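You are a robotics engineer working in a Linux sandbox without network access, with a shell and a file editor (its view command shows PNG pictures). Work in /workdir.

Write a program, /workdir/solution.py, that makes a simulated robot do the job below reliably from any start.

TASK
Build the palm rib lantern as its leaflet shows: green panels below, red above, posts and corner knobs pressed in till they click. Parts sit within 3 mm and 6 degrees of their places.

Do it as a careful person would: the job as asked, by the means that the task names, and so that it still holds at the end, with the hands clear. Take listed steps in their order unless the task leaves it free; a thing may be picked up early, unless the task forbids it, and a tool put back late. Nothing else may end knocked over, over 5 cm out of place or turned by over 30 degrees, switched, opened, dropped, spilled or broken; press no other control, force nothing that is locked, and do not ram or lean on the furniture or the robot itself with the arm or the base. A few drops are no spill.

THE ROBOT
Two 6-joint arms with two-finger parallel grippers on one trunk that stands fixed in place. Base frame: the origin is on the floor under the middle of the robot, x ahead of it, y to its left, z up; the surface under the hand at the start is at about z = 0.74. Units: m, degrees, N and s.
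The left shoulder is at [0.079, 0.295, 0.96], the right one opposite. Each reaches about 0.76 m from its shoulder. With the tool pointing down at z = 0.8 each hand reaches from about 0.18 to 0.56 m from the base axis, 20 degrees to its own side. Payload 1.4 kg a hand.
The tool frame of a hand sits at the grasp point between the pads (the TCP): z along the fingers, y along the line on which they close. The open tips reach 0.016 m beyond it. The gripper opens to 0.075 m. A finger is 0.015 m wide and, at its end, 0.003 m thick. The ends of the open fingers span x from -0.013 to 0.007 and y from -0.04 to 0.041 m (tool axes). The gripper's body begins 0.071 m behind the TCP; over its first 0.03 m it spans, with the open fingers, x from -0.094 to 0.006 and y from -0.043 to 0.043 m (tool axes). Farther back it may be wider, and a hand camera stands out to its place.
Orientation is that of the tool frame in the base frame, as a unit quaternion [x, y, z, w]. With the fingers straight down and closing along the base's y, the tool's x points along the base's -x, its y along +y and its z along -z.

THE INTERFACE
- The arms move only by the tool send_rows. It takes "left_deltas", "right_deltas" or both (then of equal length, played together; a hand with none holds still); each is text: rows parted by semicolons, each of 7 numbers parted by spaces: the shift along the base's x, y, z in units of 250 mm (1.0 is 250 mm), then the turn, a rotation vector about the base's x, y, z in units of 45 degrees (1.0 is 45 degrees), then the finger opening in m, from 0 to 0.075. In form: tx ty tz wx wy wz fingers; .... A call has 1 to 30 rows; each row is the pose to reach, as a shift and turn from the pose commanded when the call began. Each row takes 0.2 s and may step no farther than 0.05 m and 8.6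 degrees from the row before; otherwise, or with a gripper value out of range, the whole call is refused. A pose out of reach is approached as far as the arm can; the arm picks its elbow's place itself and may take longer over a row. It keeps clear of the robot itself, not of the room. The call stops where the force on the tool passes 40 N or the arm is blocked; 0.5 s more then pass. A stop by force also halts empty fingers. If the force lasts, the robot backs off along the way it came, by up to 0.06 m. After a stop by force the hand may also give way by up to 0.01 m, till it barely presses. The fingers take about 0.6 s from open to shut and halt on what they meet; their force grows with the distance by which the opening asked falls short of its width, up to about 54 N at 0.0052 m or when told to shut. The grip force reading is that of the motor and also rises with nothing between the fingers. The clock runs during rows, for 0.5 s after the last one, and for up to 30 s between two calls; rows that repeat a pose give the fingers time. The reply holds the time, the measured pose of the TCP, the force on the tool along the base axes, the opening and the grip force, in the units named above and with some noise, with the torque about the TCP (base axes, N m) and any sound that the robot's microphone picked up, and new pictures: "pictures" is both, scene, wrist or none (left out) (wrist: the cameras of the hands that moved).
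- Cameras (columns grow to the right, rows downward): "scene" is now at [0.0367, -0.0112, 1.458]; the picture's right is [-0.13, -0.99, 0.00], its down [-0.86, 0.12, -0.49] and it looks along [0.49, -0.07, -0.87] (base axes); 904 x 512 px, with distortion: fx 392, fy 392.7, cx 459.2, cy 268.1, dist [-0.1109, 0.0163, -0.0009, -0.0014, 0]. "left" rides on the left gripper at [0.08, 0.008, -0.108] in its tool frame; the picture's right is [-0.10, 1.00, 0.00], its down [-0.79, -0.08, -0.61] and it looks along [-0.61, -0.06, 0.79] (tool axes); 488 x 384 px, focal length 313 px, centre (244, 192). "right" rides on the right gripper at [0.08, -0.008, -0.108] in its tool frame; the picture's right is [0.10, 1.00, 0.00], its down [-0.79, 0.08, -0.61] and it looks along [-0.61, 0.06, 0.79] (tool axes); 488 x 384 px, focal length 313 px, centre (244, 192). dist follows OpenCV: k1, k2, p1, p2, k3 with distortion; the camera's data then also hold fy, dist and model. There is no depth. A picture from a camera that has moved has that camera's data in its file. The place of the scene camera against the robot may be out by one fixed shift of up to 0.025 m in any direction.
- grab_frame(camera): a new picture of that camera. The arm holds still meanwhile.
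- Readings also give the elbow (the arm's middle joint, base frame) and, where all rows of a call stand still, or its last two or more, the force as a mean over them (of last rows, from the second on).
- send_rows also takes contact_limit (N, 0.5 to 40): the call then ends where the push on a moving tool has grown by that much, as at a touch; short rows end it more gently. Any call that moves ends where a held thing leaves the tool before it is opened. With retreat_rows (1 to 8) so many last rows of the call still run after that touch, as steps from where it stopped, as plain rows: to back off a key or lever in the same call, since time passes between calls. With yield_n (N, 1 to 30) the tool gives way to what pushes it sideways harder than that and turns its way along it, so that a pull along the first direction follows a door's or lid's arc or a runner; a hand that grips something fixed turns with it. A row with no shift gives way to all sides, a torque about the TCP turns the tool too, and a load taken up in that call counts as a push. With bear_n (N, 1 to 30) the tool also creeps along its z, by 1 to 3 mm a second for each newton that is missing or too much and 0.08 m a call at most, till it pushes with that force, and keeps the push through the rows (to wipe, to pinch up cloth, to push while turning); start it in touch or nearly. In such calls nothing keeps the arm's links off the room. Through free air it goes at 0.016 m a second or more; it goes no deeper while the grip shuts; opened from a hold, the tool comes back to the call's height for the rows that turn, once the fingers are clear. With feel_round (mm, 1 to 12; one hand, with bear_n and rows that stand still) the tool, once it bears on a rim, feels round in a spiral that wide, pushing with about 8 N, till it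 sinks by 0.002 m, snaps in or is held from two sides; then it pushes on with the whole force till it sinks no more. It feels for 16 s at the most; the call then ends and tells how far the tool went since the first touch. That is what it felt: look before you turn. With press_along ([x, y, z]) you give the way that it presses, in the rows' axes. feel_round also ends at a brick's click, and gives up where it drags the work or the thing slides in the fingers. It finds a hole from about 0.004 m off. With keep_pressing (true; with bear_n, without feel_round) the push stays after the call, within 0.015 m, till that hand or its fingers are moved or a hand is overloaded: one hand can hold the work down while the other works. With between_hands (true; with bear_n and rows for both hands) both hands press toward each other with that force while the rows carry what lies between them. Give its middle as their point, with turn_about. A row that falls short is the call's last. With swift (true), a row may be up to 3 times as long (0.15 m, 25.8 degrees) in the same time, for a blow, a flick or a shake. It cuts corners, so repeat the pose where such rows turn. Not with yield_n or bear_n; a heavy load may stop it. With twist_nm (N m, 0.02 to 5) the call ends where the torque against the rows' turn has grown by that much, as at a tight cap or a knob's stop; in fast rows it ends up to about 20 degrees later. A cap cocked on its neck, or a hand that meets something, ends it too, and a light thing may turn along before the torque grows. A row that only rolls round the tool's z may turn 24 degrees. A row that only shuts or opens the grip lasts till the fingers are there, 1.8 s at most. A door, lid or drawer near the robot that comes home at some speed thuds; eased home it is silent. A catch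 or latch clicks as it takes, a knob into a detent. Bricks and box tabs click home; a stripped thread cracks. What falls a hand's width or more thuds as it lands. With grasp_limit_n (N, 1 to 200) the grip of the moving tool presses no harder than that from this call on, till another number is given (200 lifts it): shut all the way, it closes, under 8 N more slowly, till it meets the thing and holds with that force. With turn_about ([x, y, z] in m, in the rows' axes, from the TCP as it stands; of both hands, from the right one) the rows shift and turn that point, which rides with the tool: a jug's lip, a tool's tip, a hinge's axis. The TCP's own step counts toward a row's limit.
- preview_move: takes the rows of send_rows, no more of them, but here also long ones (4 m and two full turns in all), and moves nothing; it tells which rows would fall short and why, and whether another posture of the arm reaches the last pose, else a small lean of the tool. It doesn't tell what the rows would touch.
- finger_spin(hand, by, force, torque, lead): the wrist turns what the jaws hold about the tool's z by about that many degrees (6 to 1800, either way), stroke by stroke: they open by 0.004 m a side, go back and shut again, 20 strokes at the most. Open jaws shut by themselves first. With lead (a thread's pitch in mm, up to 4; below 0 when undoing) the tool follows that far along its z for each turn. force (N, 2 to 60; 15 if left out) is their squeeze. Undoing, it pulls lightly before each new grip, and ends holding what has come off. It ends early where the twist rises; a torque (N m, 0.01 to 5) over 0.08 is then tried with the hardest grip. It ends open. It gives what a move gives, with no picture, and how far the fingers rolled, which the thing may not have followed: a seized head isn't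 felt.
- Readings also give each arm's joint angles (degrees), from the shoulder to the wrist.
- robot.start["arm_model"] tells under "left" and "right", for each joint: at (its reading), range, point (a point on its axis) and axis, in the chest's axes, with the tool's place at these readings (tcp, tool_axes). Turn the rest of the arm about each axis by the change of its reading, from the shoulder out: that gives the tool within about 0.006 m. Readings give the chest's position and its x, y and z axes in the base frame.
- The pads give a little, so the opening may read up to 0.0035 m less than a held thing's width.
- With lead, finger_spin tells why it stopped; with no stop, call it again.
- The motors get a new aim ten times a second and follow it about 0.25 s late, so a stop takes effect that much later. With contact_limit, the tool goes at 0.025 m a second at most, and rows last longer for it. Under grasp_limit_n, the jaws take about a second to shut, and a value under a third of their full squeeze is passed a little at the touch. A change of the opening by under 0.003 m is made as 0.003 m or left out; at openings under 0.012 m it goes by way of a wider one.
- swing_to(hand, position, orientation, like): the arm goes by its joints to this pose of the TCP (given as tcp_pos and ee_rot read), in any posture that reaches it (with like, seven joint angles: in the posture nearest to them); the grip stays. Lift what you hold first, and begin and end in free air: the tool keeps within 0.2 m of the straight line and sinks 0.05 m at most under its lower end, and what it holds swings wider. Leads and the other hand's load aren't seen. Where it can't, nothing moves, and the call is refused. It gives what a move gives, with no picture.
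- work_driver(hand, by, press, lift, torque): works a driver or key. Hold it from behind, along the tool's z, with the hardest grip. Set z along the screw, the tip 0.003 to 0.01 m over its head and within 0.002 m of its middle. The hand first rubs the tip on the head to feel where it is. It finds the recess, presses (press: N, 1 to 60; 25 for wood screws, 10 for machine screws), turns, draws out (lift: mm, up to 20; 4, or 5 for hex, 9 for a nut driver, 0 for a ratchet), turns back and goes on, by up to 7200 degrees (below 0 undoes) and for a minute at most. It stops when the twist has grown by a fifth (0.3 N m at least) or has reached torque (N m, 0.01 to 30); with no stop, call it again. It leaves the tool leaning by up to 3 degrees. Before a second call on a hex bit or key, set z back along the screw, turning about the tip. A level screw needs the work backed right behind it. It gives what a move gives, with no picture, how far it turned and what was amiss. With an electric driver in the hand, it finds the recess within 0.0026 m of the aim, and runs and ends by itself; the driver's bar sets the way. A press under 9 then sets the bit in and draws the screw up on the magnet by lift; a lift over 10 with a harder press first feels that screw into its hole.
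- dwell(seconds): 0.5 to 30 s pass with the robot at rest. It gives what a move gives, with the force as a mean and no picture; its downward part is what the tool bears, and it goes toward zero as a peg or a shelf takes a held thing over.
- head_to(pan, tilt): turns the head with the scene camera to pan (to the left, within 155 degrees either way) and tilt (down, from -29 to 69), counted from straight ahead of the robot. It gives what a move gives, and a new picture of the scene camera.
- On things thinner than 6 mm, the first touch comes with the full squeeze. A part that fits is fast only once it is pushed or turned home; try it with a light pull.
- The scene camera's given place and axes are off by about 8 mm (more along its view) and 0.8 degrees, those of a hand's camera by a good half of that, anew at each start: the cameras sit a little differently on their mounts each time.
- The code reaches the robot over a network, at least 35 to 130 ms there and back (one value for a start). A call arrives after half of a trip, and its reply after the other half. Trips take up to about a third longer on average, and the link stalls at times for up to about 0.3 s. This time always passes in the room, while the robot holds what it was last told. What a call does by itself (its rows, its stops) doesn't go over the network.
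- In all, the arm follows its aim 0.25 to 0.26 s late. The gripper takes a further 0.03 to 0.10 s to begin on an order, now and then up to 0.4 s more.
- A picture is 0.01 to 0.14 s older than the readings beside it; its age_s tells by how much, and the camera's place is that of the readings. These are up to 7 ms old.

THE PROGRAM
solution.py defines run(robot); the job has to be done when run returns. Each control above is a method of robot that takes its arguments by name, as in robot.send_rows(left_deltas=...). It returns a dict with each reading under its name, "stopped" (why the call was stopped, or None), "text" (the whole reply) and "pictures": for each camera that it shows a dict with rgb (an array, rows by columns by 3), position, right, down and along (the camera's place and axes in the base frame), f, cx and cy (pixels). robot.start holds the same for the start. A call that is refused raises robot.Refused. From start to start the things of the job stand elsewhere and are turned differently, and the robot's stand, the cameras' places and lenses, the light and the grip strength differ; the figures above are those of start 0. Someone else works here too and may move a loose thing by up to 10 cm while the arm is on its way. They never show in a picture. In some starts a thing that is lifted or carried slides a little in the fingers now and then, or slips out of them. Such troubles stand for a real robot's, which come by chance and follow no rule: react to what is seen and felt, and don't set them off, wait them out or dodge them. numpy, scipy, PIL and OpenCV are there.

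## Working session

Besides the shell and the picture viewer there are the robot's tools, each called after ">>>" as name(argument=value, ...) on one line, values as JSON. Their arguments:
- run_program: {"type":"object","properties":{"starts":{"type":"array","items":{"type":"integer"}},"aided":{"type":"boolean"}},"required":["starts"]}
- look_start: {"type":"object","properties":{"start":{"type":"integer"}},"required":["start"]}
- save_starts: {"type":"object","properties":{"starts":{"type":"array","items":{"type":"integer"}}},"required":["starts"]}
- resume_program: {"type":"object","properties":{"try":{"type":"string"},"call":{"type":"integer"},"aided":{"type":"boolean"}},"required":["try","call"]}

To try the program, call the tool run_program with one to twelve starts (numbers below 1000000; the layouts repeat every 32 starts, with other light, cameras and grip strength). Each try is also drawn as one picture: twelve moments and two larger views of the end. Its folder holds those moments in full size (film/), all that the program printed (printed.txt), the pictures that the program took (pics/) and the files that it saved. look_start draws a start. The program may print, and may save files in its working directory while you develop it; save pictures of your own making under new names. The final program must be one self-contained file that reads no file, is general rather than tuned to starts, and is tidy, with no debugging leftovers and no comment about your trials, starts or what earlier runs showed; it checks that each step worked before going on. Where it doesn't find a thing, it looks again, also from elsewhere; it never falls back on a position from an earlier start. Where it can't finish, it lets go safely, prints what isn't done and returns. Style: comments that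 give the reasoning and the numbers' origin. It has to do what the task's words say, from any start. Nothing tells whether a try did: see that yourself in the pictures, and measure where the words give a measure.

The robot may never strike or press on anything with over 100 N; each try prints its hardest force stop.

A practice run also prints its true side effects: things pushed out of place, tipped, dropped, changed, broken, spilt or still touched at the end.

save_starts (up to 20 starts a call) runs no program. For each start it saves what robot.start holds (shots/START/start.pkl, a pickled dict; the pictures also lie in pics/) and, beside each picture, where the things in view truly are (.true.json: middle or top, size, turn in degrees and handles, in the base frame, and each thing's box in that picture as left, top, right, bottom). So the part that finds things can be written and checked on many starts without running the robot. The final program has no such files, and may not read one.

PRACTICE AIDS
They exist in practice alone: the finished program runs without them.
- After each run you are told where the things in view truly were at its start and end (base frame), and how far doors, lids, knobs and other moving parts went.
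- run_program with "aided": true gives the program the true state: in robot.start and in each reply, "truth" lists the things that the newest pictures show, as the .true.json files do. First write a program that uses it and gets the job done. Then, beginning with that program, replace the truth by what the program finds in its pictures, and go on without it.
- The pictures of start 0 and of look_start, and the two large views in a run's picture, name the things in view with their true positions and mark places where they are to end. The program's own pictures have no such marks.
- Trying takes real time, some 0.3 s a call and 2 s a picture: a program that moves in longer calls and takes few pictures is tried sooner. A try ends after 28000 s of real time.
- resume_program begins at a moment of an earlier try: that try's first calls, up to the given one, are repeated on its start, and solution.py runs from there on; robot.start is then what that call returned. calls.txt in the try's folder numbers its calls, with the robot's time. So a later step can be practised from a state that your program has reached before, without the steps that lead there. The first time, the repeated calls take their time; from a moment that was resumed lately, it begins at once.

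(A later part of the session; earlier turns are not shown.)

```bash
cd /workdir; cat src/p6*.py src/p7*.py
```

```text
# ------------------------------------------------------------------------- looking at the bench

AREA = ((0.14, 0.80), (-0.72, 0.62))  # all of the table that the hands can reach


class Bench(World):
    """The robot at its table: it finds the kit, calibrates the arms and keeps track of all parts."""

    def __init__(self, robot):
        super().__init__()
        self.robot = robot
        self.arms = [Arm(self, side) for side in SIDES]
        self.arms[0].other, self.arms[1].other = self.arms[::-1]
        # The scene camera's stated errors, with the lean of the robot's stand on top.
        self.head = Camera(self, spread([15 * MM, 15 * MM, 20 * MM], 1.1))
        self.parts = []  # all that lies on the table or stands in a rack, and the racks
        self.lost = []  # those that are not where they were thought to be
        self.sounds = []
        self.wall = self.overview = self.shots = None

    def call(self, name, **arguments):
        reply = getattr(self.robot, name)(**arguments)
        for arm in self.arms:
            if arm.side + "_tcp_pos" in reply:
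                arm.take_readings(reply)
        self.sounds.append(reply.get("heard", ""))
        return reply

    def park(self):
        """Swings the empty hands aside, the outer one first."""
        for arm in sorted(self.arms, key=lambda arm: -arm.pose[1, 3] * arm.sign):
            if not arm.held:
                arm.park()

    def take_picture(self, camera):
        name = "scene" if camera is self.head else camera.arm.side
        picture = Picture(self.call("grab_frame", camera=name)["pictures"][name])
        if camera is self.head:
            camera.given = picture.given
        else:  # a picture's axes are given more finely than the tool's, but its place has an offset of its own
            camera.arm.take_pose(camera.arm.read_pose[:3, 3], (picture.given @ inverse(camera.given))[:3, :3], camera.arm.read)
        picture.blinds = np.vstack([arm.blinds() for arm in self.arms if arm is not camera.arm])
        return picture

    def look(self, cameras, *wanted):
        """Takes pictures and fits the things to them, the large and steady ones first.

        Returns for each of the wanted things whether it is there, or None where it is hidden.
        A thing is believed to have shifted or gone only after a pause and a second look.
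        """
        steady = [thing for thing in self.of_kind(BASE, FRAME, POST_RACK, PANEL_RACK) if not isinstance(thing.parent, Arm)]
        first = [thing for thing in wanted if thing.kind in FINGERS.values() or thing in steady]
        for again in (False, True):
            self.shots = [(self.take_picture(camera), camera) for camera in cameras]
            before, found = self.snapshot(), {}
            for thing in dict.fromkeys(first + steady + list(wanted)):
                if thing in self.things and thing in wanted:
                    found[thing] = self.recognise(thing)
                elif thing in self.things:
                    # A corner of a thing that was not aimed at is easily mistaken, so it is not searched for.
                    self.fit_shots(thing, enough=0.8, doubt=4)
            if again or not {"shifted", "gone"} & set(found.values()):
                return [None if found.get(thing) is None else found[thing] != "gone" for thing in wanted]
            self.restore(before)
            self.call("dwell", seconds=1)

    def fit_shots(self, thing, **options):
        return np.array([self.observe(thing, *shot, **options) for shot in self.shots], float)

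    def recognise(self, thing):
        """Fits a thing in the last pictures: it is 'there', 'shifted' or 'gone', or hidden (None)."""
        before, height = self.snapshot(), thing.pose[2, 3]
        shares = self.fit_shots(thing)
        shown = ~np.isnan(shares)
        if not shown.any():
            return None
        if shares[shown].mean() < 0.8 and thing in self.parts:
            unmoved = self.snapshot()
            self.restore(before)
            held = isinstance(thing.parent, Arm)
            if held:
                thing.loosen_about(thing.parent.pose @ shift(*GRIP_POINT), spread([6 * MM, 0.5 * MM, 6 * MM], [3, 10, 3]))
            elif thing.parent in self.of_kind(BASE):
                thing.loosen(spread([3 * MM, 3 * MM, 0.012], 4))
            else:
                (thing.parent or thing).loosen_about(shift(*thing.pose[:3, 3]), on_table(0.012, 8))
            shifted = np.nan_to_num(self.fit_shots(thing))[shown].mean()
            sunk = not held and thing.pose[2, 3] < height - 4 * MM
            if shifted > max(shares[shown].mean() + 0.1, 0.7) and not sunk:
                return "shifted"
            self.restore(unmoved)
        return "there" if shares[shown].max() >= 0.55 else "gone"

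    def of_kind(self, *kinds):
        return [thing for thing in self.parts if thing.kind in kinds]

    def add(self, kind, local=np.eye(4), deviations=np.zeros(6), parent=None):
        self.parts.append(Thing(self, kind, local, deviations, parent))
        return self.parts[-1]

    def lose(self, thing):
        if thing not in self.lost:
            self.lost.append(thing)
            self.things.remove(thing)

    def search_picture(self, picture, camera, things, area=AREA):
        """Looks for lost things on the table, turned as nearly as can be as they were."""
        for thing in list(things):
            kind, contents = thing.kind, [part for part in self.things if part.parent is thing]
            others = self.things = [other for other in self.things if other not in contents] + [thing]
            thing.kind = filled(kind, [(part.kind, part.local) for part in contents])
            found = self.locate(thing, turn("z", yaw_of(thing.pose)) @ upright(kind), picture, camera, area)
            thing.kind, self.things = kind, others[:None if found else -1] + contents
            if found:
                self.lost.remove(thing)

    def survey(self):
        """Finds the kit with the scene camera, with both arms out of the way."""
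        self.park()
        self.call("head_to", pan=0, tilt=62)
        picture = self.overview = self.take_picture(self.head)
        rack = self.find_rack(PANEL_RACK, PANELS[GREEN], PANEL_SLOTS, picture)
        for slot in PANEL_SLOTS:
            self.add(self.weave(rack.pose @ slot, picture), slot, spread([1 * MM, 0.6 * MM, 0.1 * MM], [1.2, 0.1, 0.3]), rack)
        rack = self.find_rack(POST_RACK, POST, POST_SLOTS, picture)
        for slot in POST_SLOTS:
            self.add(POST, slot, spread(0.3 * MM, 0.3), rack)
        # The frame comes before the base, whose outline it shares, and small things come last.
        for kind in [FRAME, BASE, ROOF, CANDLE, CUP] + [KNOB] * 4:
            self.lose(self.add(kind))
            self.search_picture(picture, self.head, self.parts[-1:])
        self.fence(picture)

    def find_rack(self, kind, contents, slots, picture):
        rack = self.add(filled(kind, [(contents, slot) for slot in slots]))
        if not self.locate(rack, upright(kind), picture, self.head, AREA):
            raise Trouble(f"the {kind.name} is not to be seen")
        rack.kind = kind
        return rack

    def weave(self, pose, picture):
        """The kind of the panel at this pose, by the colour of its weave."""
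        points = carry(inverse(self.head.pose) @ pose, np.array(box(range(-36, 37, 4), [0], range(26, 44, 3))) * MM)
        green, red = (share.mean() for share in picture.shares_at(points, GREEN, RED))
        if max(green, red) < 0.15:
            raise Trouble("a slot of the panel rack shows no weave")
        return PANELS[GREEN if green > red else RED]

    def fence(self, picture):
        """Puts a wall where the bare table ends behind the kit: at the leaflet and at others' things."""
        xs, ys = np.arange(0.38, 0.90, 0.005), np.arange(-0.6, 0.6, 0.01)
        points = carry(inverse(self.head.pose), np.array(box(xs, ys, [TABLE])))
        layers = np.stack([picture.shares[BLUE], 1.0 - picture.covered(self.things, self.head.pose)])
        blue, shown = (share.reshape(len(xs), -1) for share in picture.shares_at(points, 0, 1, layers=layers))
        found = np.full(len(ys), len(xs) - 1)
        for i in range(len(xs) - 14, 3, -1):
            found[(blue[i - 4:i].mean(0) > 0.5) & ((shown * (1 - blue))[i:i + 14].mean(0) > 0.85)] = i
        # The posts hide stretches of the leaflet's foot: an end counts for 6 cm to either side, if no table shows there.
        nearest = [found[max(j - 6, 0):j + 7].min() for j in range(len(ys))]
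        ends = [xs[i if blue[i:i + 10, j].mean() < 0.25 else found[j]] for j, i in enumerate(nearest)]
        blocks, first = [], 0
        for j in range(1, len(ys) + 1):
            if j == len(ys) or np.ptp(ends[first:j + 1]) > 0.012:
                x, span = min(ends[first:j]) / MM, (ys[first] / MM - 5, ys[j - 1] / MM + 5)
                if x < 820:  # the leaflet leans back by more than 25 degrees
                    blocks += [block((x, x + 100), span, (0, 60)), block((x + 25, x + 125), span, (60, 280))]
                first = j
        kind = obstacle("wall", blocks or [block((900, 1000), (-600, 600), (0, 280))])
        self.wall = self.wall or Thing(self, kind, shift(z=TABLE), np.zeros(6))
        self.wall.kind = kind

    def bare(self, points, ignoring=()):
        """Whether the last overview shows bare table at the points, or one of the ignored things."""
        picture = self.overview
        layers = np.maximum(picture.shares[BLUE], cv2.dilate(picture.covered(ignoring, self.head.pose), np.ones((5, 5))))
        return picture.shares_at(carry(inverse(self.head.pose), points), 0, layers=layers[None])[0] > 0.5

    def views(self, arm, target, distances, pitches=(-15, 45), aside=0.0, count=400):
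        """Random true joint angles from which the arm's camera sees the target clear of the fingers."""
        def draw(low, high):
            return self.rng.uniform(low, high, count)

        heading = np.degrees(np.arctan2(target[1] - arm.sign * SHOULDER[1], target[0] - SHOULDER[0]))
        axes = pointing(heading + draw(-65, 65), draw(*pitches)) @ turn("x", draw(-15, 15))
        mount = arm.camera.given @ arm.camera.error
        # The fingers fill the picture's lower half, so the target is put about 14 degrees above its middle.
        rays = np.c_[draw(-aside, aside), -0.25 + draw(0, aside / 2), np.ones(count)]
        aims = carry(mount, draw(*distances)[:, None] * unit(rays))
        joints = arm.joints_at(shift(*target) @ axes @ shift(*-aims.T))
        return joints[joint_room(joints) > 8]

    def calibrate(self, arm):
        """Shows the arm's camera the large parts from postures as unlike as can be."""
        arm.other.park()
        targets = [thing for thing in self.of_kind(BASE, FRAME, POST_RACK, PANEL_RACK) if thing not in self.lost
                   and (thing.kind is BASE or arm.sign * thing.pose[1, 3] > 0)]
        targets.sort(key=lambda thing: thing.kind is not BASE)
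        visited, seen = [], 0
        for target in (targets * 10)[:10]:
            # At first the hand may be 4 cm from where it is thought to be.
            margin = 0.055 if seen < 2 else 0.03
            views = self.views(arm, target.pose[:3, 3] + 0.02 * Z, (0.2, 0.3))
            novelty = np.min([length(views - joints) for joints in visited], 0) if visited else -length(views[:, 4:] - [90, 0])
            views = views[np.argsort(-novelty)[:60]]
            views = views[arm.gaps(views) >= margin] if len(views) else views
            if not len(views):
                continue
            arm.travel(views[0], margin)
            visited.append(views[0])
            self.shots = [(self.take_picture(arm.camera), arm.camera)]
            # The fingers, seen a few times, tie the camera to the tool.
            for finger in arm.fingers * (seen < 3):
                self.fit_shots(finger)
            # All else rests on these fits, so only good ones are learnt from.
            if self.fit_shots(target, enough=0.85)[0] >= 0.85:
                seen += 1
                for thing in self.of_kind(BASE, FRAME, POST_RACK, PANEL_RACK):
                    if thing is not target and thing not in self.lost:
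                        self.fit_shots(thing, enough=0.85, doubt=4)
                if seen >= 3:
                    self.search_picture(*self.shots[0], self.lost)
            if seen == 7:
                break
        if seen < 5:
            raise Trouble(f"the {arm.side} hand's camera does not find the kit")


# ------------------------------------------------------------------------------ choosing a grip

STANDOFF = 0.085  # from this far back the open hand's camera sees a part whole
HOVER = 0.018  # a carried part stops this far over its seat's mouth


class Handling:
    """How a kind of part is held and put in; sizes are given in millimetres.

    points: where on the part the pads may close, across its y axis, with the fingers pitched as in
    pointing(); best_pitch is the pitch that suits its seat.  width lies between the pads, and play
    is how much wider they open.  A part may be let go as far over its seat as one of the drops, and
    the shutting pads may tip it by one of the leans.
    """

    def __init__(self, points, pitches, best_pitch, width, play, squeeze=200, drops=(0,), leans=(0,)):
        rows = np.array([(*point, pitch, rank) for rank, point in enumerate(points) for pitch in pitches], float)
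        self.grips = shift(*rows[:, :3].T * MM) @ pointing(0, rows[:, 3]) @ shift(*-GRIP_POINT)
        self.costs = ((rows[:, 3] - best_pitch) / 15) ** 2 + 0.2 * rows[:, 4]
        self.width, self.opening = width * MM, (width + play) * MM
        self.squeeze, self.drops = squeeze, np.array(drops) * MM
        self.leans = shift(z=12 * MM) @ turn("x", leans) @ shift(z=-12 * MM)
        self.lean_costs = np.abs(leans) / 5


HANDLING = {
    # The base is too wide for the hand, which takes it between the recess and an outer face.
    BASE: Handling([(0, 49.2, 27.5), (0, -49.2, 27.5)], range(0, 41, 5), 12, 51.6, 14),
    CUP: Handling([(0, 0, 20)], range(-45, 56, 5), 12, 44.6, 22, squeeze=12, drops=(0, 3)),
    CANDLE: Handling([(0, 0, 35)], range(-45, 66, 5), 12, 36, 26, squeeze=25),
    # At 10 degrees the fingertips are right under the wrist, which is best for pressing.
    POST: Handling([(0, 0, 105), (0, 0, 92), (0, 0, 120)], range(0, 71, 5), 12, 18, 16),
    # At 22 degrees the hand follows a lower panel farthest down between the posts.
    # The rack's slots let a panel lean by 9 degrees, and each degree adds 4 mm to the reach.
    PANELS[GREEN]: Handling([(0, 0, 53)], range(-10, 61, 5), 22, 6, 22, drops=range(0, 50, 8), leans=(0, 7, -7)),
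    PANELS[RED]: Handling([(0, 0, 53)], range(-10, 61, 5), 22, 6, 22, drops=range(0, 20, 8), leans=(0, 7, -7)),
    FRAME: Handling([(0, 57.35, 10.5), (0, -57.35, 10.5)], range(-10, 41, 5), 8, 35.3, 22),
    KNOB: Handling([(0, 0, 13), (0, 0, 16), (-3, 0, 19)], [*range(-45, 51, 5), 52, 54], 12, 20.6, 22),
    ROOF: Handling([(0, 0, 42)], range(-45, 61, 5), 12, 21, 24),
}


class Seat:
    """A place for a part, on a parent or on the table.  entry is how far over it the part first
    meets something."""

    def __init__(self, parent, local, entry=0.0):
        self.parent, self.local, self.entry = parent, local, entry

    @property
    def pose(self):
        return self.local if self.parent is None else self.parent.pose @ self.local


def spins(kind):
    """The turns that leave a kind of part as it was."""
    return turn("z", np.arange(0, 360, 360 / (kind.turns or 24)))


def backed(tool, distances):
    return tool[..., None, :, :] @ shift(z=-np.asarray(distances))


def raised(tool, heights):
    return shift(z=heights) @ tool[..., None, :, :]


def posture_costs(arm, paths):
    """For paths (..., n, 4, 4) of the tool: small where all joints stay far from their ends."""
    joints = arm.joints_at(paths)
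    room = joint_room(joints).min(-1)
    twisted = np.nan_to_num((joints[..., 0, 4] - 90) ** 2 / 50 ** 2 + joints[..., 0, 5] ** 2 / 110 ** 2)
    return np.where(room > 1, (np.maximum(22 - room, 0) / 10) ** 2 + twisted, np.inf)


def gap_cost(gap):
    """The hand arrives within about 2 mm, so less room than that is no room."""
    return np.inf if gap < 2.5 * MM else (max(0.012 - gap, 0) / 0.006) ** 2


def cheapest(bounds, extra, limit=np.inf):
    """The least of bound + extra(index) over an array of bounds, with its index and extra's result."""
    best = (limit, None, None)
    for flat in np.argsort(bounds, axis=None):
        index = np.unravel_index(flat, bounds.shape)
        if bounds[index] >= best[0] - 0.15:
            break
        cost, result = extra(index, best[0] - bounds[index])
        if bounds[index] + cost < best[0]:
            best = (bounds[index] + cost, index, result)
    return best


def choose(arms, part, seats, limit=np.inf, turning=True):
    """The best way to take a part and put it on one of the seats, or None if none is under the limit.

    A plan holds the part, the arm, the tool's pose in the part's frame before the pads shut (take)
    and after (grip), the seat as given (goal) and as turned for this grip, and how high over it the
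    part is let go.  Without turning, the part ends on the seat as it is given.  A part that is held
    keeps its grip.
    """
    handling, turns, top = HANDLING[part.kind], spins(part.kind), seats[0].entry + HOVER
    grips, costs, held = handling.grips, handling.costs, isinstance(part.parent, Arm)
    if held:
        arms, grips, costs = [part.parent], inverse(part.local)[None], np.zeros(1)
    elif not turning:
        grips, costs, turns = np.vstack(turns[:, None] @ grips), np.tile(costs, len(turns)), turns[:1]
    tipped = np.vstack(handling.leans[:, None] @ turns)
    takes = part.pose @ tipped @ grips[:, None]
    puts = (np.array([seat.pose for seat in seats])[:, None] @ turns)[None] @ grips[:, None, None]
    ways_in = backed(takes, np.linspace(0, STANDOFF, 5))
    ways_up = raised(takes, [0.015, 0.035])
    ways_down = raised(puts, np.linspace(0, top, 4))
    take_bounds = np.array([posture_costs(arm, np.concatenate([ways_in, ways_up], -3)) for arm in arms])
    take_bounds = np.zeros((1, 1, 1)) if held else take_bounds + np.repeat(handling.lean_costs, len(turns))
    put_bounds = np.array([posture_costs(arm, ways_down) for arm in arms])

    def both_ends(index, limit):
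        arm, grip = arms[index[0]], index[1]

        def gap(poses, opening, skip=()):
            """Brushing what lies under the hand does no harm, so room below it counts fourfold."""
            joints = arm.joints_at(poses)
            least = arm.gaps(joints, opening, skip, others=arm.PARKED).min() if joint_room(joints).min() > 0 else 0.0
            if not 0 < least < 0.012:
                return least
            return min(4 * least, arm.gaps(joints, opening, skip, others=arm.PARKED, higher=9 * MM).min())

        def take_cost(k, _):
            if held:
                return 0.0, None
            cost = gap_cost(gap(ways_in[grip][k], handling.opening, [part]))
            return cost + gap_cost(gap(ways_up[grip][k], handling.width, [part])) / 4 if cost < np.inf else cost, None

        def put_cost(k, _):
            best = (np.inf, 0.0)
            for drop in handling.drops:
                if drop / 0.02 < best[0]:
                    tool = shift(z=drop) @ puts[grip][k]
                    path = np.vstack([raised(tool, np.linspace(0, top - drop, 6)), backed(tool, [0.02, 0.04])])
                    best = min(best, (drop / 0.02 + gap_cost(gap(path, handling.width + 8 * MM, [part])), drop))
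            return best

        def sifted(bounds, poses, opening):
            """Rules out, all at once, the poses at which the hand would be inside something."""
            bounds, left = bounds.copy(), bounds < limit + bounds.min()
            if left.any():
                bounds[left] += np.where(arm.gaps(arm.joints_at(poses[left]), opening, [part], others=arm.PARKED) > 0, 0, np.inf)
            return bounds

        bounds = take_bounds[index] if held else sifted(take_bounds[index], takes[grip], handling.opening)
        take, spin, _ = cheapest(bounds, take_cost, limit + take_bounds[index].min())
        if spin is None:
            return np.inf, None
        bounds = sifted(put_bounds[index], shift(z=handling.drops[-1]) @ puts[grip], handling.width + 8 * MM)
        put, where, drop = cheapest(bounds, put_cost, limit + put_bounds[index].min())
        if where is None:
            return np.inf, None
        goal, turned = seats[where[0]], turns[spin[0] % len(turns)]
        plan = SimpleNamespace(part=part, arm=arm, take=tipped[spin] @ grips[grip], grip=turned @ grips[grip], goal=goal,
                               seat=Seat(goal.parent, goal.local @ turns[where[1]] @ inverse(turned), goal.entry), drop=drop)
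        return take + put - take_bounds[index].min() - put_bounds[index].min(), plan

    cost, _, plan = cheapest(costs + take_bounds.min(2) + put_bounds.min((2, 3)), both_ends, limit)
    if plan:
        plan.cost = cost
    return plan
```

```bash
cd /workdir; cat src/p8*.py
```

```text
# ------------------------------------------------------------------------- taking and putting

def foot_of(kind):
    """A dozen points round a part's lower end."""
    foot = kind.cloud[kind.cloud[:, 2] < 0.02]
    return foot[::len(foot) // 12]


class Worker(Bench):
    """Takes parts and puts them in their seats."""

    def expect(self, cameras, *things):
        """Looks at things and gives up the first that is missing; a holder comes before its contents."""
        things = [thing for thing in things if thing]
        for thing, there in zip(things, self.look(cameras, *things)):
            if there is False:
                self.lose(thing)
                raise Trouble(f"the {thing.kind.name} is not where it was")

    def best_view(self, arm, marks, avoid=None, others=None):
        """True joint angles from which the arm's camera sees most of the marks (points), or None.

        avoid is another camera's place: the two should look across each other's line of sight.
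        """
        target = marks.mean(0)
        views = self.views(arm, target, (0.2, 0.4), (10, 75), 0.4, 1200)
        views = views[arm.apart(views, others) > 0.025]
        cameras = arm.pose_at(views) @ arm.camera.given
        sights = unit(cameras[:, :3, 3] - target)
        # From 35 degrees above, heights still show well and the table lies behind the marks.
        costs = length(cameras[:, :3, 3] - target) / 0.1 + np.maximum(25 - joint_room(views), 0) / 20 + 8 * (sights[:, 2] - 0.57) ** 2
        if avoid is not None:
            costs += 4 * (sights @ unit(avoid - target)) ** 2
        things, blinds = [thing for thing in self.things if thing.parent is not arm], arm.other.blinds()
        own = [SimpleNamespace(kind=kind, pose=shift(y=side * 0.0375)) for side, kind in FINGERS.items()]

        def hindrance(index, limit):
            eye, to_tool = cameras[index][:3, 3], arm.camera.given @ inverse(cameras[index])
            hidden = first_hits(own, arm.camera.given[:3, 3], carry(to_tool, marks))[0] < 1
            if 6 * hidden.mean() < limit:
                hidden |= (first_hits(things, eye, marks)[0] < 0.96) | behind_balls(blinds, eye, marks)
            if 6 * hidden.mean() > limit or arm.gaps(views[index], 0.075, others=others)[0] < 0.025:
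                return np.inf, None
            return 6 * hidden.mean(), views[index]

        return cheapest(np.where(costs.argsort().argsort() < 150, costs, np.inf), hindrance)[2]

    # ---- taking

    def approach(self, plan):
        """Brings the open hand round the part, looking on the way."""
        arm, part = plan.arm, plan.part
        planned, lying = part.pose, part.parent or part
        lying.loosen_about(shift(*lying.pose[:3, 3]), on_table(1 * MM, 0.3))
        arm.travel(arm.joints_at(backed(part.pose @ plan.take, [STANDOFF])[0]), grip=HANDLING[part.kind].opening)
        for distance in (0.03, 0, None):
            self.expect([arm.camera], part)
            if length(part.pose[:3, 3] - planned[:3, 3]) > 0.012:
                raise Trouble(f"the {part.kind.name} has been moved")
            if distance is not None:
                arm.glide(backed(part.pose @ plan.take, [distance])[0])
        arm.settle(part.pose @ plan.take, GRIP_POINT[None], 1.2 * MM, tries=2)

    def seize(self, plan):
        """Shuts the hand on the part, which from then on rides with it."""
        arm, part = plan.arm, plan.part
        arm.set_grip(0, grasp_limit_n=HANDLING[part.kind].squeeze)
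        self.check_hold(arm, part)
        # The pads centre the part and square it up; its place between them stays as it was.
        pads = shift(*GRIP_POINT)
        off = twist_of(inverse(arm.pose @ pads) @ part.pose @ plan.take @ pads)
        part.put(arm, pads @ nudge(off * [1, 0, 1, 0, 1, 0]) @ inverse(plan.grip @ pads), np.zeros(6))
        part.loosen_about(arm.pose @ pads, spread([1 * MM, 0.4 * MM, 1 * MM], [1, 1.5, 1]))
        arm.held = part

    def check_hold(self, arm, part):
        # The pads give, so the opening reads up to 3.5 mm under the width.
        if not -4 * MM < arm.opening - HANDLING[part.kind].width < 2 * MM:
            arm.held = None
            part.hand_over(None)
            self.lose(part)
            raise Trouble(f"the fingers stand {arm.opening / MM:.0f} mm apart, so do not hold the {part.kind.name}")

    def lift(self, arm):
        """Draws the held part straight up till it is free."""
        poses = raised(arm.pose, np.arange(0.02, 0.2, 0.01))
        joints = arm.joints_at(poses)
        joints = joints[np.cumprod(joint_room(joints) > 0) > 0]
        if not len(joints):
            raise Trouble(f"the {arm.held.kind.name} is too far out to be lifted")
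        gaps = arm.gaps(joints, load=arm.load())
        arm.glide(poses[np.argmax(np.minimum(gaps, 0.02) - 1e-4 * np.arange(len(gaps)))], step=0.006)
        self.check_hold(arm, arm.held)

    # ---- putting

    def over(self, plan, heights):
        """The tool's poses that hold the part so high over its seat."""
        return shift(z=heights) @ plan.seat.pose @ inverse(plan.part.local)

    def off_seat(self, part, seat):
        return twist_of(inverse(seat.pose) @ part.pose)

    def measure_held(self, plan, cameras):
        """Looks at the seat and at the part, which may have slid and swung between the pads."""
        arm, part, parent = plan.arm, plan.part, plan.seat.parent
        self.check_hold(arm, part)
        part.loosen_about(arm.pose @ shift(*GRIP_POINT), spread([1.5 * MM, 0.1 * MM, 1.5 * MM], [0.3, 1.5, 0.3]))
        if parent:
            parent.loosen(on_table(0.3 * MM, 0.2))
        in_hand, in_place = self.look(cameras, part, parent or part)
        if parent and in_place is False:
            self.lose(parent)
            raise Trouble(f"the {parent.kind.name} is not where it was")
        if in_hand is False:
            raise Trouble(f"the {part.kind.name} has shifted in the hand")

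    def bring(self, plan):
        """Carries the part to over its seat.  Returns the cameras that can watch it go in."""
        arm, other, top = plan.arm, plan.arm.other, plan.seat.entry + HOVER
        arm.travel(arm.joints_at(self.over(plan, top)))
        self.check_hold(arm, plan.part)
        if plan.seat.parent is None:
            return [arm.camera]
        marks = carry(plan.part.pose, foot_of(plan.part.kind))
        way = arm.joints_at(np.vstack([self.over(plan, np.linspace(0, top, 3)), backed(self.over(plan, plan.drop), [0.04])]))
        view = self.best_view(other, np.vstack([marks, marks - HOVER * Z]), arm.camera.pose[:3, 3], np.nan_to_num(way))
        if view is None:
            return [arm.camera]
        other.travel(view, grip=0.075)
        return [arm.camera, other.camera]

    def lower(self, plan, height, push=0.0, circle=0.0):
        """Lets the part down to a height over its seat; returns the height that it has got to.

        With circle, it goes round a spiral of that radius on the way, to find a mouth that it missed.
        """
        start = self.off_seat(plan.part, plan.seat)[2]
        count = 24 if circle else 4 + int(min(abs(start - height) / MM, 20))
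        poses = self.over(plan, np.r_[np.linspace(start, height, count), [height] * 4])
        along = np.linspace(0, 1, len(poses))
        swerve = circle * np.sin(np.pi * along) * np.exp(6j * np.pi * along)
        plan.arm.shiver(shift(swerve.real, swerve.imag) @ poses, 0.45, push)
        return self.off_seat(plan.part, plan.seat)[2]

    def slide_in(self, plan):
        """Lowers the part by stages, short ones at the mouth; False if it hangs on something.

        The arm gives 0.4 N per millimetre that it is kept from going, so a stage presses but lightly.
        """
        entry = plan.seat.entry
        stages = [entry - depth * MM for depth in (5, 15, 25, 35, 65, 100) if entry - depth * MM > plan.drop + 2 * MM]
        for height in stages + [plan.drop]:
            allowed = height + (3 * MM if height > entry - 6 * MM else 5 * MM)
            if self.lower(plan, height) > allowed and self.lower(plan, height, push=2, circle=2 * MM) > allowed:
                return False
        return plan.drop > 0 or self.lower(plan, 0, push=2.5) < 2.5 * MM

    def insert(self, plan, cameras):
        arm, entry = plan.arm, plan.seat.entry
        for _ in range(4):
            for height, within in ((entry + 5 * MM, 2 * MM), (entry + 3 * MM, 0.6 * MM)):
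                self.measure_held(plan, cameras)
                arm.settle(self.over(plan, height), carry(plan.part.local, foot_of(plan.part.kind)), within)
            if self.slide_in(plan):
                return
            print(f"The {plan.part.kind.name} hangs {self.off_seat(plan.part, plan.seat)[2] / MM:.0f} mm over its seat.")
            arm.glide(self.over(plan, entry + 0.01), step=0.006)
        raise Trouble(f"the {plan.part.kind.name} does not go into its seat")

    def press(self, plan, since):
        """Presses ever harder till a snap is heard after the given call.

        The push leans a little towards the lantern's middle, so that the base cannot tip over its edge.
        """
        way = unit(-Z + 0.08 * unit((plan.seat.parent.pose[:3, 3] - plan.seat.pose[:3, 3]) * [1, 1, 0]))
        for force in (16, 22, 28, 34, 40, None):
            if any("snap" in sound or "click" in sound for sound in self.sounds[since:]):
                return True
            if force and not plan.arm.astray:
                plan.arm.glide(self.over(plan, 0))
                plan.arm.pulse(force * way)
        return False

    def release(self, plan):
        """Opens the hand and draws it back; the part is taken to stand in its seat."""
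        arm, part, seat = plan.arm, plan.part, plan.seat
        arm.glide(self.over(plan, max(self.off_seat(part, seat)[2], 0)))  # unstrained, so that the hand does not spring
        arm.set_grip(HANDLING[part.kind].width + 8 * MM)
        arm.held = None
        local = seat.local if seat.parent else seat.local @ nudge(self.off_seat(part, seat) * [1, 1, 0, 0, 0, 1])
        part.put(seat.parent, local, spread(1 * MM, 1) if seat.parent else on_table(3 * MM, 3))
        arm.glide(backed(arm.pose, [0.04])[0], step=0.008)

    def put(self, plan):
        """Puts the held part in its seat, and looks whether it sits there."""
        part, seat = plan.part, plan.seat
        cameras = self.bring(plan)
        since = len(self.sounds)
        self.insert(plan, cameras)
        clicked = part.kind not in (POST, KNOB) or seat.parent not in self.of_kind(BASE) or self.press(plan, since)
        self.release(plan)
        part.loosen(spread([0, 0, 1.5 * MM * bool(seat.parent)], 0))
        self.expect(cameras, seat.parent, part)
        off = self.off_seat(part, seat)
        if seat.parent and (length(off[:3]) > 2.8 * MM or np.degrees(length(off[3:5])) > 4):
            raise Trouble(f"the {part.kind.name} sits {length(off[:3]) / MM:.0f} mm off its seat")
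        if not clicked:
            raise Trouble(f"the {part.kind.name} has not clicked")

    def drag(self, plan):
        """Slides the base to its place: held by one side, it is too heavy to be lifted."""
        arm, base = plan.arm, plan.part
        arm.glide(self.over(plan, 1 * MM), step=0.008)
        self.release(plan)
        self.expect([arm.camera], base)

    def carry_out(self, plan):
        plan.arm.other.park()
        if plan.arm.held is None:
            self.approach(plan)
            self.seize(plan)
            if plan.part.kind is BASE:
                return self.drag(plan)
            self.lift(plan.arm)
        self.put(plan)
```

```bash
cd /workdir; cat src/p9*.py; cat dev/x4.py dev/harness.py dev/mk.sh dev/ed.py
```

```text
# ------------------------------------------------------------------------------------- the job

def leaflet_steps(base):
    """The leaflet's steps after the base: each kind of part with its seats."""
    corners = shift(*(CORNERS * POST_AT * MM).T)
    walls = turn("z", [0, 90, 180, 270]) @ shift(y=POST_AT * MM)
    middle = [np.eye(4)]
    foot = BASE_TOP - TENON
    shoulder, peg = foot + POST_SHOULDER, foot + POST_LENGTH
    deck = shoulder + FRAME_TOP
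    # Kind, places, height of its underside when home, and height at which it first meets something.
    steps = [(CUP, middle, RECESS_FLOOR, BASE_TOP), (CANDLE, middle, RECESS_FLOOR + CUP_FLOOR, RECESS_FLOOR + 22),
             (POST, corners, foot, BASE_TOP), (PANELS[GREEN], walls, BASE_TOP, peg),
             (PANELS[RED], walls, BASE_TOP + PANEL_HEIGHT, peg), (FRAME, middle, shoulder, peg),
             (KNOB, corners, deck, peg), (ROOF, middle, deck - ROOF_PLUG, deck)]
    return [(kind, [Seat(base, shift(z=home * MM) @ place, (first - home) * MM) for place in places])
            for kind, places, home, first in steps]


class Job(Worker):
    """Makes room, slides the base to where both hands reach all over it, and follows the leaflet."""

    def __init__(self, robot):
        super().__init__(robot)
        self.base, self.fitted = None, {}  # fitted: the part in each seat that is done
        self.fetched = []

    def loose(self):
        return [part for part in self.parts if part.parent is None and part not in self.lost]

    def overlook(self):
        """Clears the scene camera's view, and finds again what is not where it was."""
        self.park()
        self.overview = self.take_picture(self.head)
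        for part in self.loose():
            # Nothing is learnt from this coarse view, whose errors would be the same each time.
            share = self.observe(part, self.overview, self.head, enough=2)
            if share is not None and share < 0.5:
                self.lose(part)
        self.search_picture(self.overview, self.head, self.lost)
        if not self.lost and not any(arm.held for arm in self.arms):
            self.fence(self.overview)

    def hunt(self, part):
        """Searches with the hands' cameras, first where the scene camera cannot see."""
        places = np.array(box(np.arange(0.2, 0.8, 0.08), np.arange(-0.6, 0.5, 0.08), [TABLE]))
        patches = places[:, None] + np.array(box(*[np.linspace(-0.04, 0.04, 5)] * 2, [0.01]))
        hidden = ~self.bare(patches) & (self.wall.kind.gaps(self.wall.pose, patches.reshape(-1, 3)) > 0).reshape(len(places), -1)
        nearness = length(places - part.pose[:3, 3]) if part.pose[2, 3] else length(places - self.base.pose[:3, 3]) / 3
        for index in np.argsort(nearness / 0.1 - 2 * np.minimum(hidden.mean(1), 0.5))[:16]:
            arm = self.arms[int(places[index, 1] < 0)]
            arm = arm.other if arm.held else arm
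            if not arm.other.held:
                arm.other.park()
            view = self.best_view(arm, patches[index, ::2])
            if view is not None:
                arm.travel(view, grip=0.075)
                self.look([arm.camera])
                self.search_picture(*self.shots[0], self.lost, places[index, :2, None] + [-0.16, 0.16])
            if part not in self.lost:
                return
        raise Trouble(f"the {part.kind.name} is nowhere to be seen")

    # ---- making room

    def crowding(self, spot, part, pose):
        """Whether a part at this pose is in the way of the base's slide to the spot, or of the hands there."""
        cloud = carry(pose, part.kind.cloud) * [1, 1, 0] + (TABLE + 0.01) * Z
        way = between(self.base.pose, spot, np.linspace(0, 1, 12))
        slide = min(BASE.gaps(step, cloud).min() for step in way[1:])
        return slide < 0.012 or (part.kind in HANDLING and BASE.gaps(spot, cloud.mean(0)[None])[0] < 0.05)

    def work_spot(self):
        """Where the lantern is best built.  The hands reach least far at its top; both reach all of it
        when it stands about 0.34 m out, midway between the shoulders and square to them."""
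        quarter = turn("z", 90 * np.round(yaw_of(self.base.pose) / 90))
        places = np.array(box(np.arange(0.31, 0.42, 0.01), np.arange(-0.09, 0.091, 0.015), [TABLE]))
        others = [part for part in self.loose() if part is not self.base]
        racks = self.of_kind(POST_RACK, PANEL_RACK)

        def trouble(index, _):
            spot = shift(*places[index]) @ quarter
            if not self.bare(carry(spot, np.array(box(*[np.linspace(-0.08, 0.08, 7)] * 2, [0]))), self.things).all():
                return np.inf, None
            blockers = [part for part in others if self.crowding(spot, part, part.pose)]
            room = min(rack.kind.gaps(rack.pose, carry(spot, BASE.cloud)).min() for rack in racks)
            if set(blockers) & set(racks):
                return np.inf, None
            return len(blockers) + (max(0.05 - room, 0) / 0.02) ** 2, spot

        spot = cheapest(length((places[:, :2] - [0.34, 0]) / [0.035, 0.04]) ** 2, trouble)[2]
        if spot is None:
            raise Trouble("there is no room to build the lantern")
        return spot

    def open_places(self, part, spot):
        """Seats on bare table near the part, with room round them and clear of the lantern's spot."""
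        places = np.array(box(np.arange(0.26, 0.54, 0.02), np.arange(-0.56, 0.56, 0.02), [TABLE]))
        reach = length(part.kind.cloud[:, :2]).max()
        around = np.vstack([ring(radius, 0, sides=16) for radius in (reach / 2, reach + 0.012)])
        places = places[self.bare(places[:, None] + around, [part]).all(1)]
        room = np.min([other.kind.gaps(other.pose, (places[:, None] + around + 0.01 * Z).reshape(-1, 3)).reshape(len(places), -1).min(1)
                       for other in self.things if other is not part and len(other.kind.blocks)], 0)
        places = places[(room > max(0.013, 0.043 - reach)) & (length(places - spot[:3, 3]) > reach + 0.14)]
        seats = []
        for place in places[np.argsort(length(places - part.pose[:3, 3]) + np.abs(places[:, 0] - 0.38))]:
            pose = shift(*place) @ turn("z", yaw_of(part.pose))
            if (len(seats) < 8 and all(length(place - seat.pose[:3, 3]) > 0.05 for seat in seats)
                    and not self.crowding(spot, part, pose)):
                seats.append(Seat(None, pose))
        return seats

    def plan_aside(self, part, spot):
        seats = self.open_places(part, spot)
        return choose(self.arms, part, seats) if seats else None

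    def shut_in(self, part, spot):
        """Whether a lantern at the spot would keep the hands from the part."""
        if length(part.pose[:3, 3] - spot[:3, 3]) > 0.25:
            return False
        things = self.things
        self.things = things + [SimpleNamespace(kind=LANTERN, pose=spot)]
        plan = choose(self.arms, part, [Seat(None, part.pose)])
        self.things = things
        return plan is None

    def next_for_base(self, spot):
        """The next move towards having the base at the spot, or None when it is there."""
        off = twist_of(inverse(spot) @ self.base.pose)
        if length(off[:2]) < 0.015 and abs(np.degrees(off[5])) < 8:
            return None
        blockers = [part for part in self.loose() if part is not self.base and part.kind in HANDLING
                    and self.crowding(spot, part, part.pose)]
        for plan in (self.plan_aside(part, spot) for part in blockers):
            if plan:
                return plan
        if blockers:
            raise Trouble(f"the {blockers[0].kind.name} cannot be put out of the base's way")
        for part in self.loose():
            plan = part is not self.base and part.kind in HANDLING and self.shut_in(part, spot) and self.plan_aside(part, spot)
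            if plan:
                return plan
        plan = choose(self.arms, self.base, [Seat(None, spot)], turning=False)
        if not plan:
            raise Trouble("the base cannot be reached")
        return plan

    # ---- building

    def next_for(self, kind, seats):
        """The next move towards filling one of the seats, the far ones first."""
        parts = [arm.held for arm in self.arms if arm.held]
        parts = parts or [part for part in self.of_kind(kind) if part not in self.fitted.values() and part not in self.lost]
        for seat in sorted(seats, key=lambda seat: -seat.pose[0, 3]):
            best = None
            for part in sorted(parts, key=lambda part: length(part.pose[:3, 3] - seat.pose[:3, 3])):
                best = choose(self.arms, part, [seat], best.cost - 0.3 if best else np.inf) or best
            if best and (best.cost < 5 or best.part.parent or best.part in self.fetched):
                return best
        # Where no one grip suits both ends, the part is put down nearer by and taken afresh.
        for part in parts:
            plan = kind not in (POST, *PANELS.values()) and self.plan_aside(part, self.base.pose)
            if plan:
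                self.fetched.append(part)
                return plan
        if best:
            return best
        raise Trouble(f"no {kind.name} can be reached")

    def tidy_up(self):
        """After a trouble: gets the hands out into free air, with whatever they hold."""
        for arm in self.arms:
            if arm.held:
                self.lift(arm)
            elif arm.gaps(arm.joints)[0] < 0.02:
                arm.set_grip(min(arm.opening + 0.008, 0.075))
                way_out = backed(arm.pose, [0.04, 0.03, 0.02, 0.01, 0])
                arm.glide(way_out[np.argmax(joint_room(arm.joints_at(way_out)) > 0)], step=0.008)

    def persist(self, kind, next_move):
        """Carries out moves till none is left, looking over the table before each one."""
        failures = 0
        while True:
            try:
                self.overlook()
                spare = [part for part in self.of_kind(kind) if part not in self.fitted.values()]
                for part in self.lost[:]:
                    if part in self.lost and (part.kind in (BASE, POST_RACK, PANEL_RACK) or set(spare) <= set(self.lost) and part in spare):
                        self.hunt(part)
                plan = next_move()
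                if plan is None:
                    return
                self.carry_out(plan)
                if plan.goal.parent is self.base:
                    self.fitted[plan.goal] = plan.part
            except Trouble as trouble:
                failures += 1
                print(f"Trouble: {trouble}.")
                self.tidy_up()
                if failures > 5:
                    raise

    def prepare(self):
        self.survey()
        self.base, = self.of_kind(BASE)
        for arm in self.arms[::-1]:
            self.calibrate(arm)
        self.steps = leaflet_steps(self.base)
        self.spot = self.work_spot()

    def build(self):
        self.persist(BASE, lambda: self.next_for_base(self.spot)) if not self.fitted else None
        for kind, seats in self.steps:
            def next_move():
                free = [seat for seat in seats if seat not in self.fitted]
                return self.next_for(kind, free) if free else None

            if any(seat not in self.fitted for seat in seats):
                self.persist(kind, next_move)


def run(robot):
    job = Job(robot)
    job.prepare()
    job.build()

# ---- whole job with checkpoints before each move
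CK = None
VERBOSE = True
sys.stdout = open('dev.txt', 'w', buffering=1)
def tell(p): return '%s %s cost %.1f pitch %d drop %d' % (p.part.kind.name, p.arm.side, p.cost, round(np.degrees(np.arccos(-p.grip[2, 2]))), round(p.drop * 1e3)) + ' from %d,%d' % tuple(p.part.pose[:2, 3] * 1e3) + ' to %d,%d' % tuple(p.goal.pose[:2, 3] * 1e3)
_over = Job.overlook
def _spy_over(self):
    save(self, 'step'); _over(self)
    if self.lost: print('  lost:', [t.kind.name for t in self.lost])
Job.overlook = _spy_over
_carry = Worker.carry_out
def _spy_carry(self, plan):
    print('== #%d t=%.0f real=%.0f wait=%.0f cpu=%.0f' % (self.robot.n, self.robot.t, time.time() - self.robot.t0, self.robot.wait, time.process_time()), tell(plan)); sys.stdout.flush()
    _carry(self, plan)
    print('   done, off seat', mmdeg(self.off_seat(plan.part, plan.seat)))
Worker.carry_out = _spy_carry
_lower = Worker.lower
def _spy_lower(self, plan, height, push=0.0, circle=0.0):
    r = _lower(self, plan, height, push, circle)
    if VERBOSE: print('     lower #%d to %.1f push %.1f circle %.0f ->' % (self.robot.n, height * 1e3, push, circle * 1e3), mmdeg(self.off_seat(plan.part, plan.seat)), forces(plan.arm))
    return r
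Worker.lower = _spy_lower
_hold = Worker.check_hold
def _spy_hold(self, arm, part):
    if VERBOSE: print('     hold #%d' % self.robot.n, forces(arm) if arm.side + '_wrist_force' in self.robot.last else '')
    return _hold(self, arm, part)
Worker.check_hold = _spy_hold
def run(robot):
    if CK: job = load(glob.glob(CK)[0], robot); job.robot = job.robot if isinstance(job.robot, Spy) else None
    else:
        job = Job(Spy(robot)); job.prepare(); print(*[where(t) for t in job.loose()], 'lost', len(job.lost), sep='; ')
    try: job.build()
    finally: save(job, 'end')
import glob


# ---- dev harness: call log, checkpoints, overlays
import pickle, os, time, sys
_G = globals()
def _names():
    d = {k: v for k, v in _G.items() if isinstance(v, (type, Kind))}
    d.update({f'PANELS{k}': v for k, v in PANELS.items()}); d.update({f'FINGERS{k}': v for k, v in FINGERS.items()})
    return d
class _P(pickle.Pickler):
    def persistent_id(s, o):
        if isinstance(o, (type, Kind)): return s.ids.get(id(o))
        if isinstance(o, Spy): return 'robot'
        if isinstance(o, Picture): return 'none'
class _U(pickle.Unpickler):
    def persistent_load(s, k): return s.robot if k == 'robot' else None if k == 'none' else _names()[k]
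class Spy:
    def __init__(s, robot, n=0): s.r = robot; s.start = robot.start; s.Refused = robot.Refused; s.n = n; s.truth = {}; s.t0 = time.time(); s.t = 0; s.wait = 0
    def __getattr__(s, name):
        def f(**kw):
            w0 = time.time(); o = getattr(s.r, name)(**kw); s.wait += time.time() - w0; s.n += 1; s.t = o.get('t', s.t); s.last = o
            with open('log.pkl', 'ab') as fh: pickle.dump((s.n, name, kw, {k: ({c: {a: b for a, b in d.items() if a != 'rgb'} for c, d in v.items()} if k == 'pictures' and v else v) for k, v in o.items()}), fh)
            if 'truth' in o and o.get('pictures'): s.truth = o['truth']
            extra = {k: v for k, v in o.items() if not k.startswith(('left_', 'right_', 'chest', 'head', 'left j', 'right j')) and k not in ('t', 'text', 'pictures', 'truth', 'stops so far') and not k.startswith('stopped in') and v}
            if extra: print('   #%d %s %s' % (s.n, name, extra))
            return o
        return f
def save(bench, tag):
    with open(f'ck_{bench.robot.n:04d}_{tag}.pkl', 'wb') as f:
        p = _P(f); p.ids = {id(v): k for k, v in _names().items()}; p.dump(bench)
def load(path, robot):
    with open(path, 'rb') as f:
        u = _U(f); u.robot = Spy(robot, int(os.path.basename(path).split('_')[1])); return u.load()
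_look = Bench.look
_obs = World.observe; _sh = {}
def _spy_obs(self, thing, *a, **k):
    r = _obs(self, thing, *a, **k); _sh.setdefault(thing, []).append(r if r is None else round(float(r), 2)); return r
World.observe = _spy_obs
VERBOSE = True
def _spy_look(self, cameras, *wanted):
    camera = cameras[0]
    before = {t: inverse(camera.pose) @ t.pose for t in self.things}
    self.asked = (cameras, wanted); save(self, 'look'); _sh.clear(); n0 = self.robot.n
    r = _look(self, cameras, *wanted); n = self.robot.n
    if OVERLAYS:
        for k, (pic, c) in enumerate(self.shots): cv2.imwrite(f'ov_{n0 + 1 + k:04d}.jpg', overlay(self, pic, c, s=2 if c.arm else 1), [1, 85])
    if VERBOSE: print('  look #%d' % (n0 + 1), *[c.arm.side if c.arm else 'scene' for c in cameras], *['| %s %s %s' % (t.kind.name, _sh.get(t), np.array2string(mmdeg(twist_of(inverse(before[t]) @ inverse(camera.pose) @ t.pose)), precision=1) if s else s) for t, s in dict(zip(wanted, r)).items() if t in before and t.kind.name != 'finger'])
    return r
OVERLAYS = False
Bench.look = _spy_look
_fit = Bench.fit_shots
def _spy_fit(self, thing, **k):
    r = _fit(self, thing, **k)
    if k.get('enough') == 0.85 and 'doubt' not in k: print('  cal #%d %s %s %s' % (self.robot.n, self.shots[0][1].arm.side, thing.kind.name, r))
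    return r
Bench.fit_shots = _spy_fit
def where(t): return '%s %s yaw %.1f tilt %.1f' % (t.kind.name, (t.pose[:3, 3] * 1e3).round(1), yaw_of(t.pose), tilt_of(t.pose))
def forces(arm): o = arm.bench.robot.last; return 'F %s op %.1f gf %s' % (o.get(arm.side + '_mean force', o[arm.side + '_wrist_force']), arm.opening * 1e3, o[arm.side + '_finger_force'])
#!/bin/bash
# mk.sh [dev tail files]: without arguments builds the final program
cd /workdir; cat src/p*.py > solution.py
if [ $# -gt 0 ]; then cat dev/dbg.py dev/harness.py "$@" >> solution.py; fi
python3 -m py_compile solution.py
def sub(f,a,b):
    f=f if '/' in f else __import__('glob').glob('/workdir/src/%s_*.py'%f)[0]
    s=open(f).read(); assert s.count(a)==1,(f,a,s.count(a)); open(f,'w').write(s.replace(a,b))
def cut(f,a,z,b):
    """replaces from the start of a up to (not including) z"""
    f=f if '/' in f else __import__('glob').glob('/workdir/src/%s_*.py'%f)[0]
    s=open(f).read(); assert s.count(a)==1,(f,a,s.count(a)); i=s.index(a); j=s.index(z,i+1) if z else len(s); open(f,'w').write(s[:i]+b+s[j:])
```

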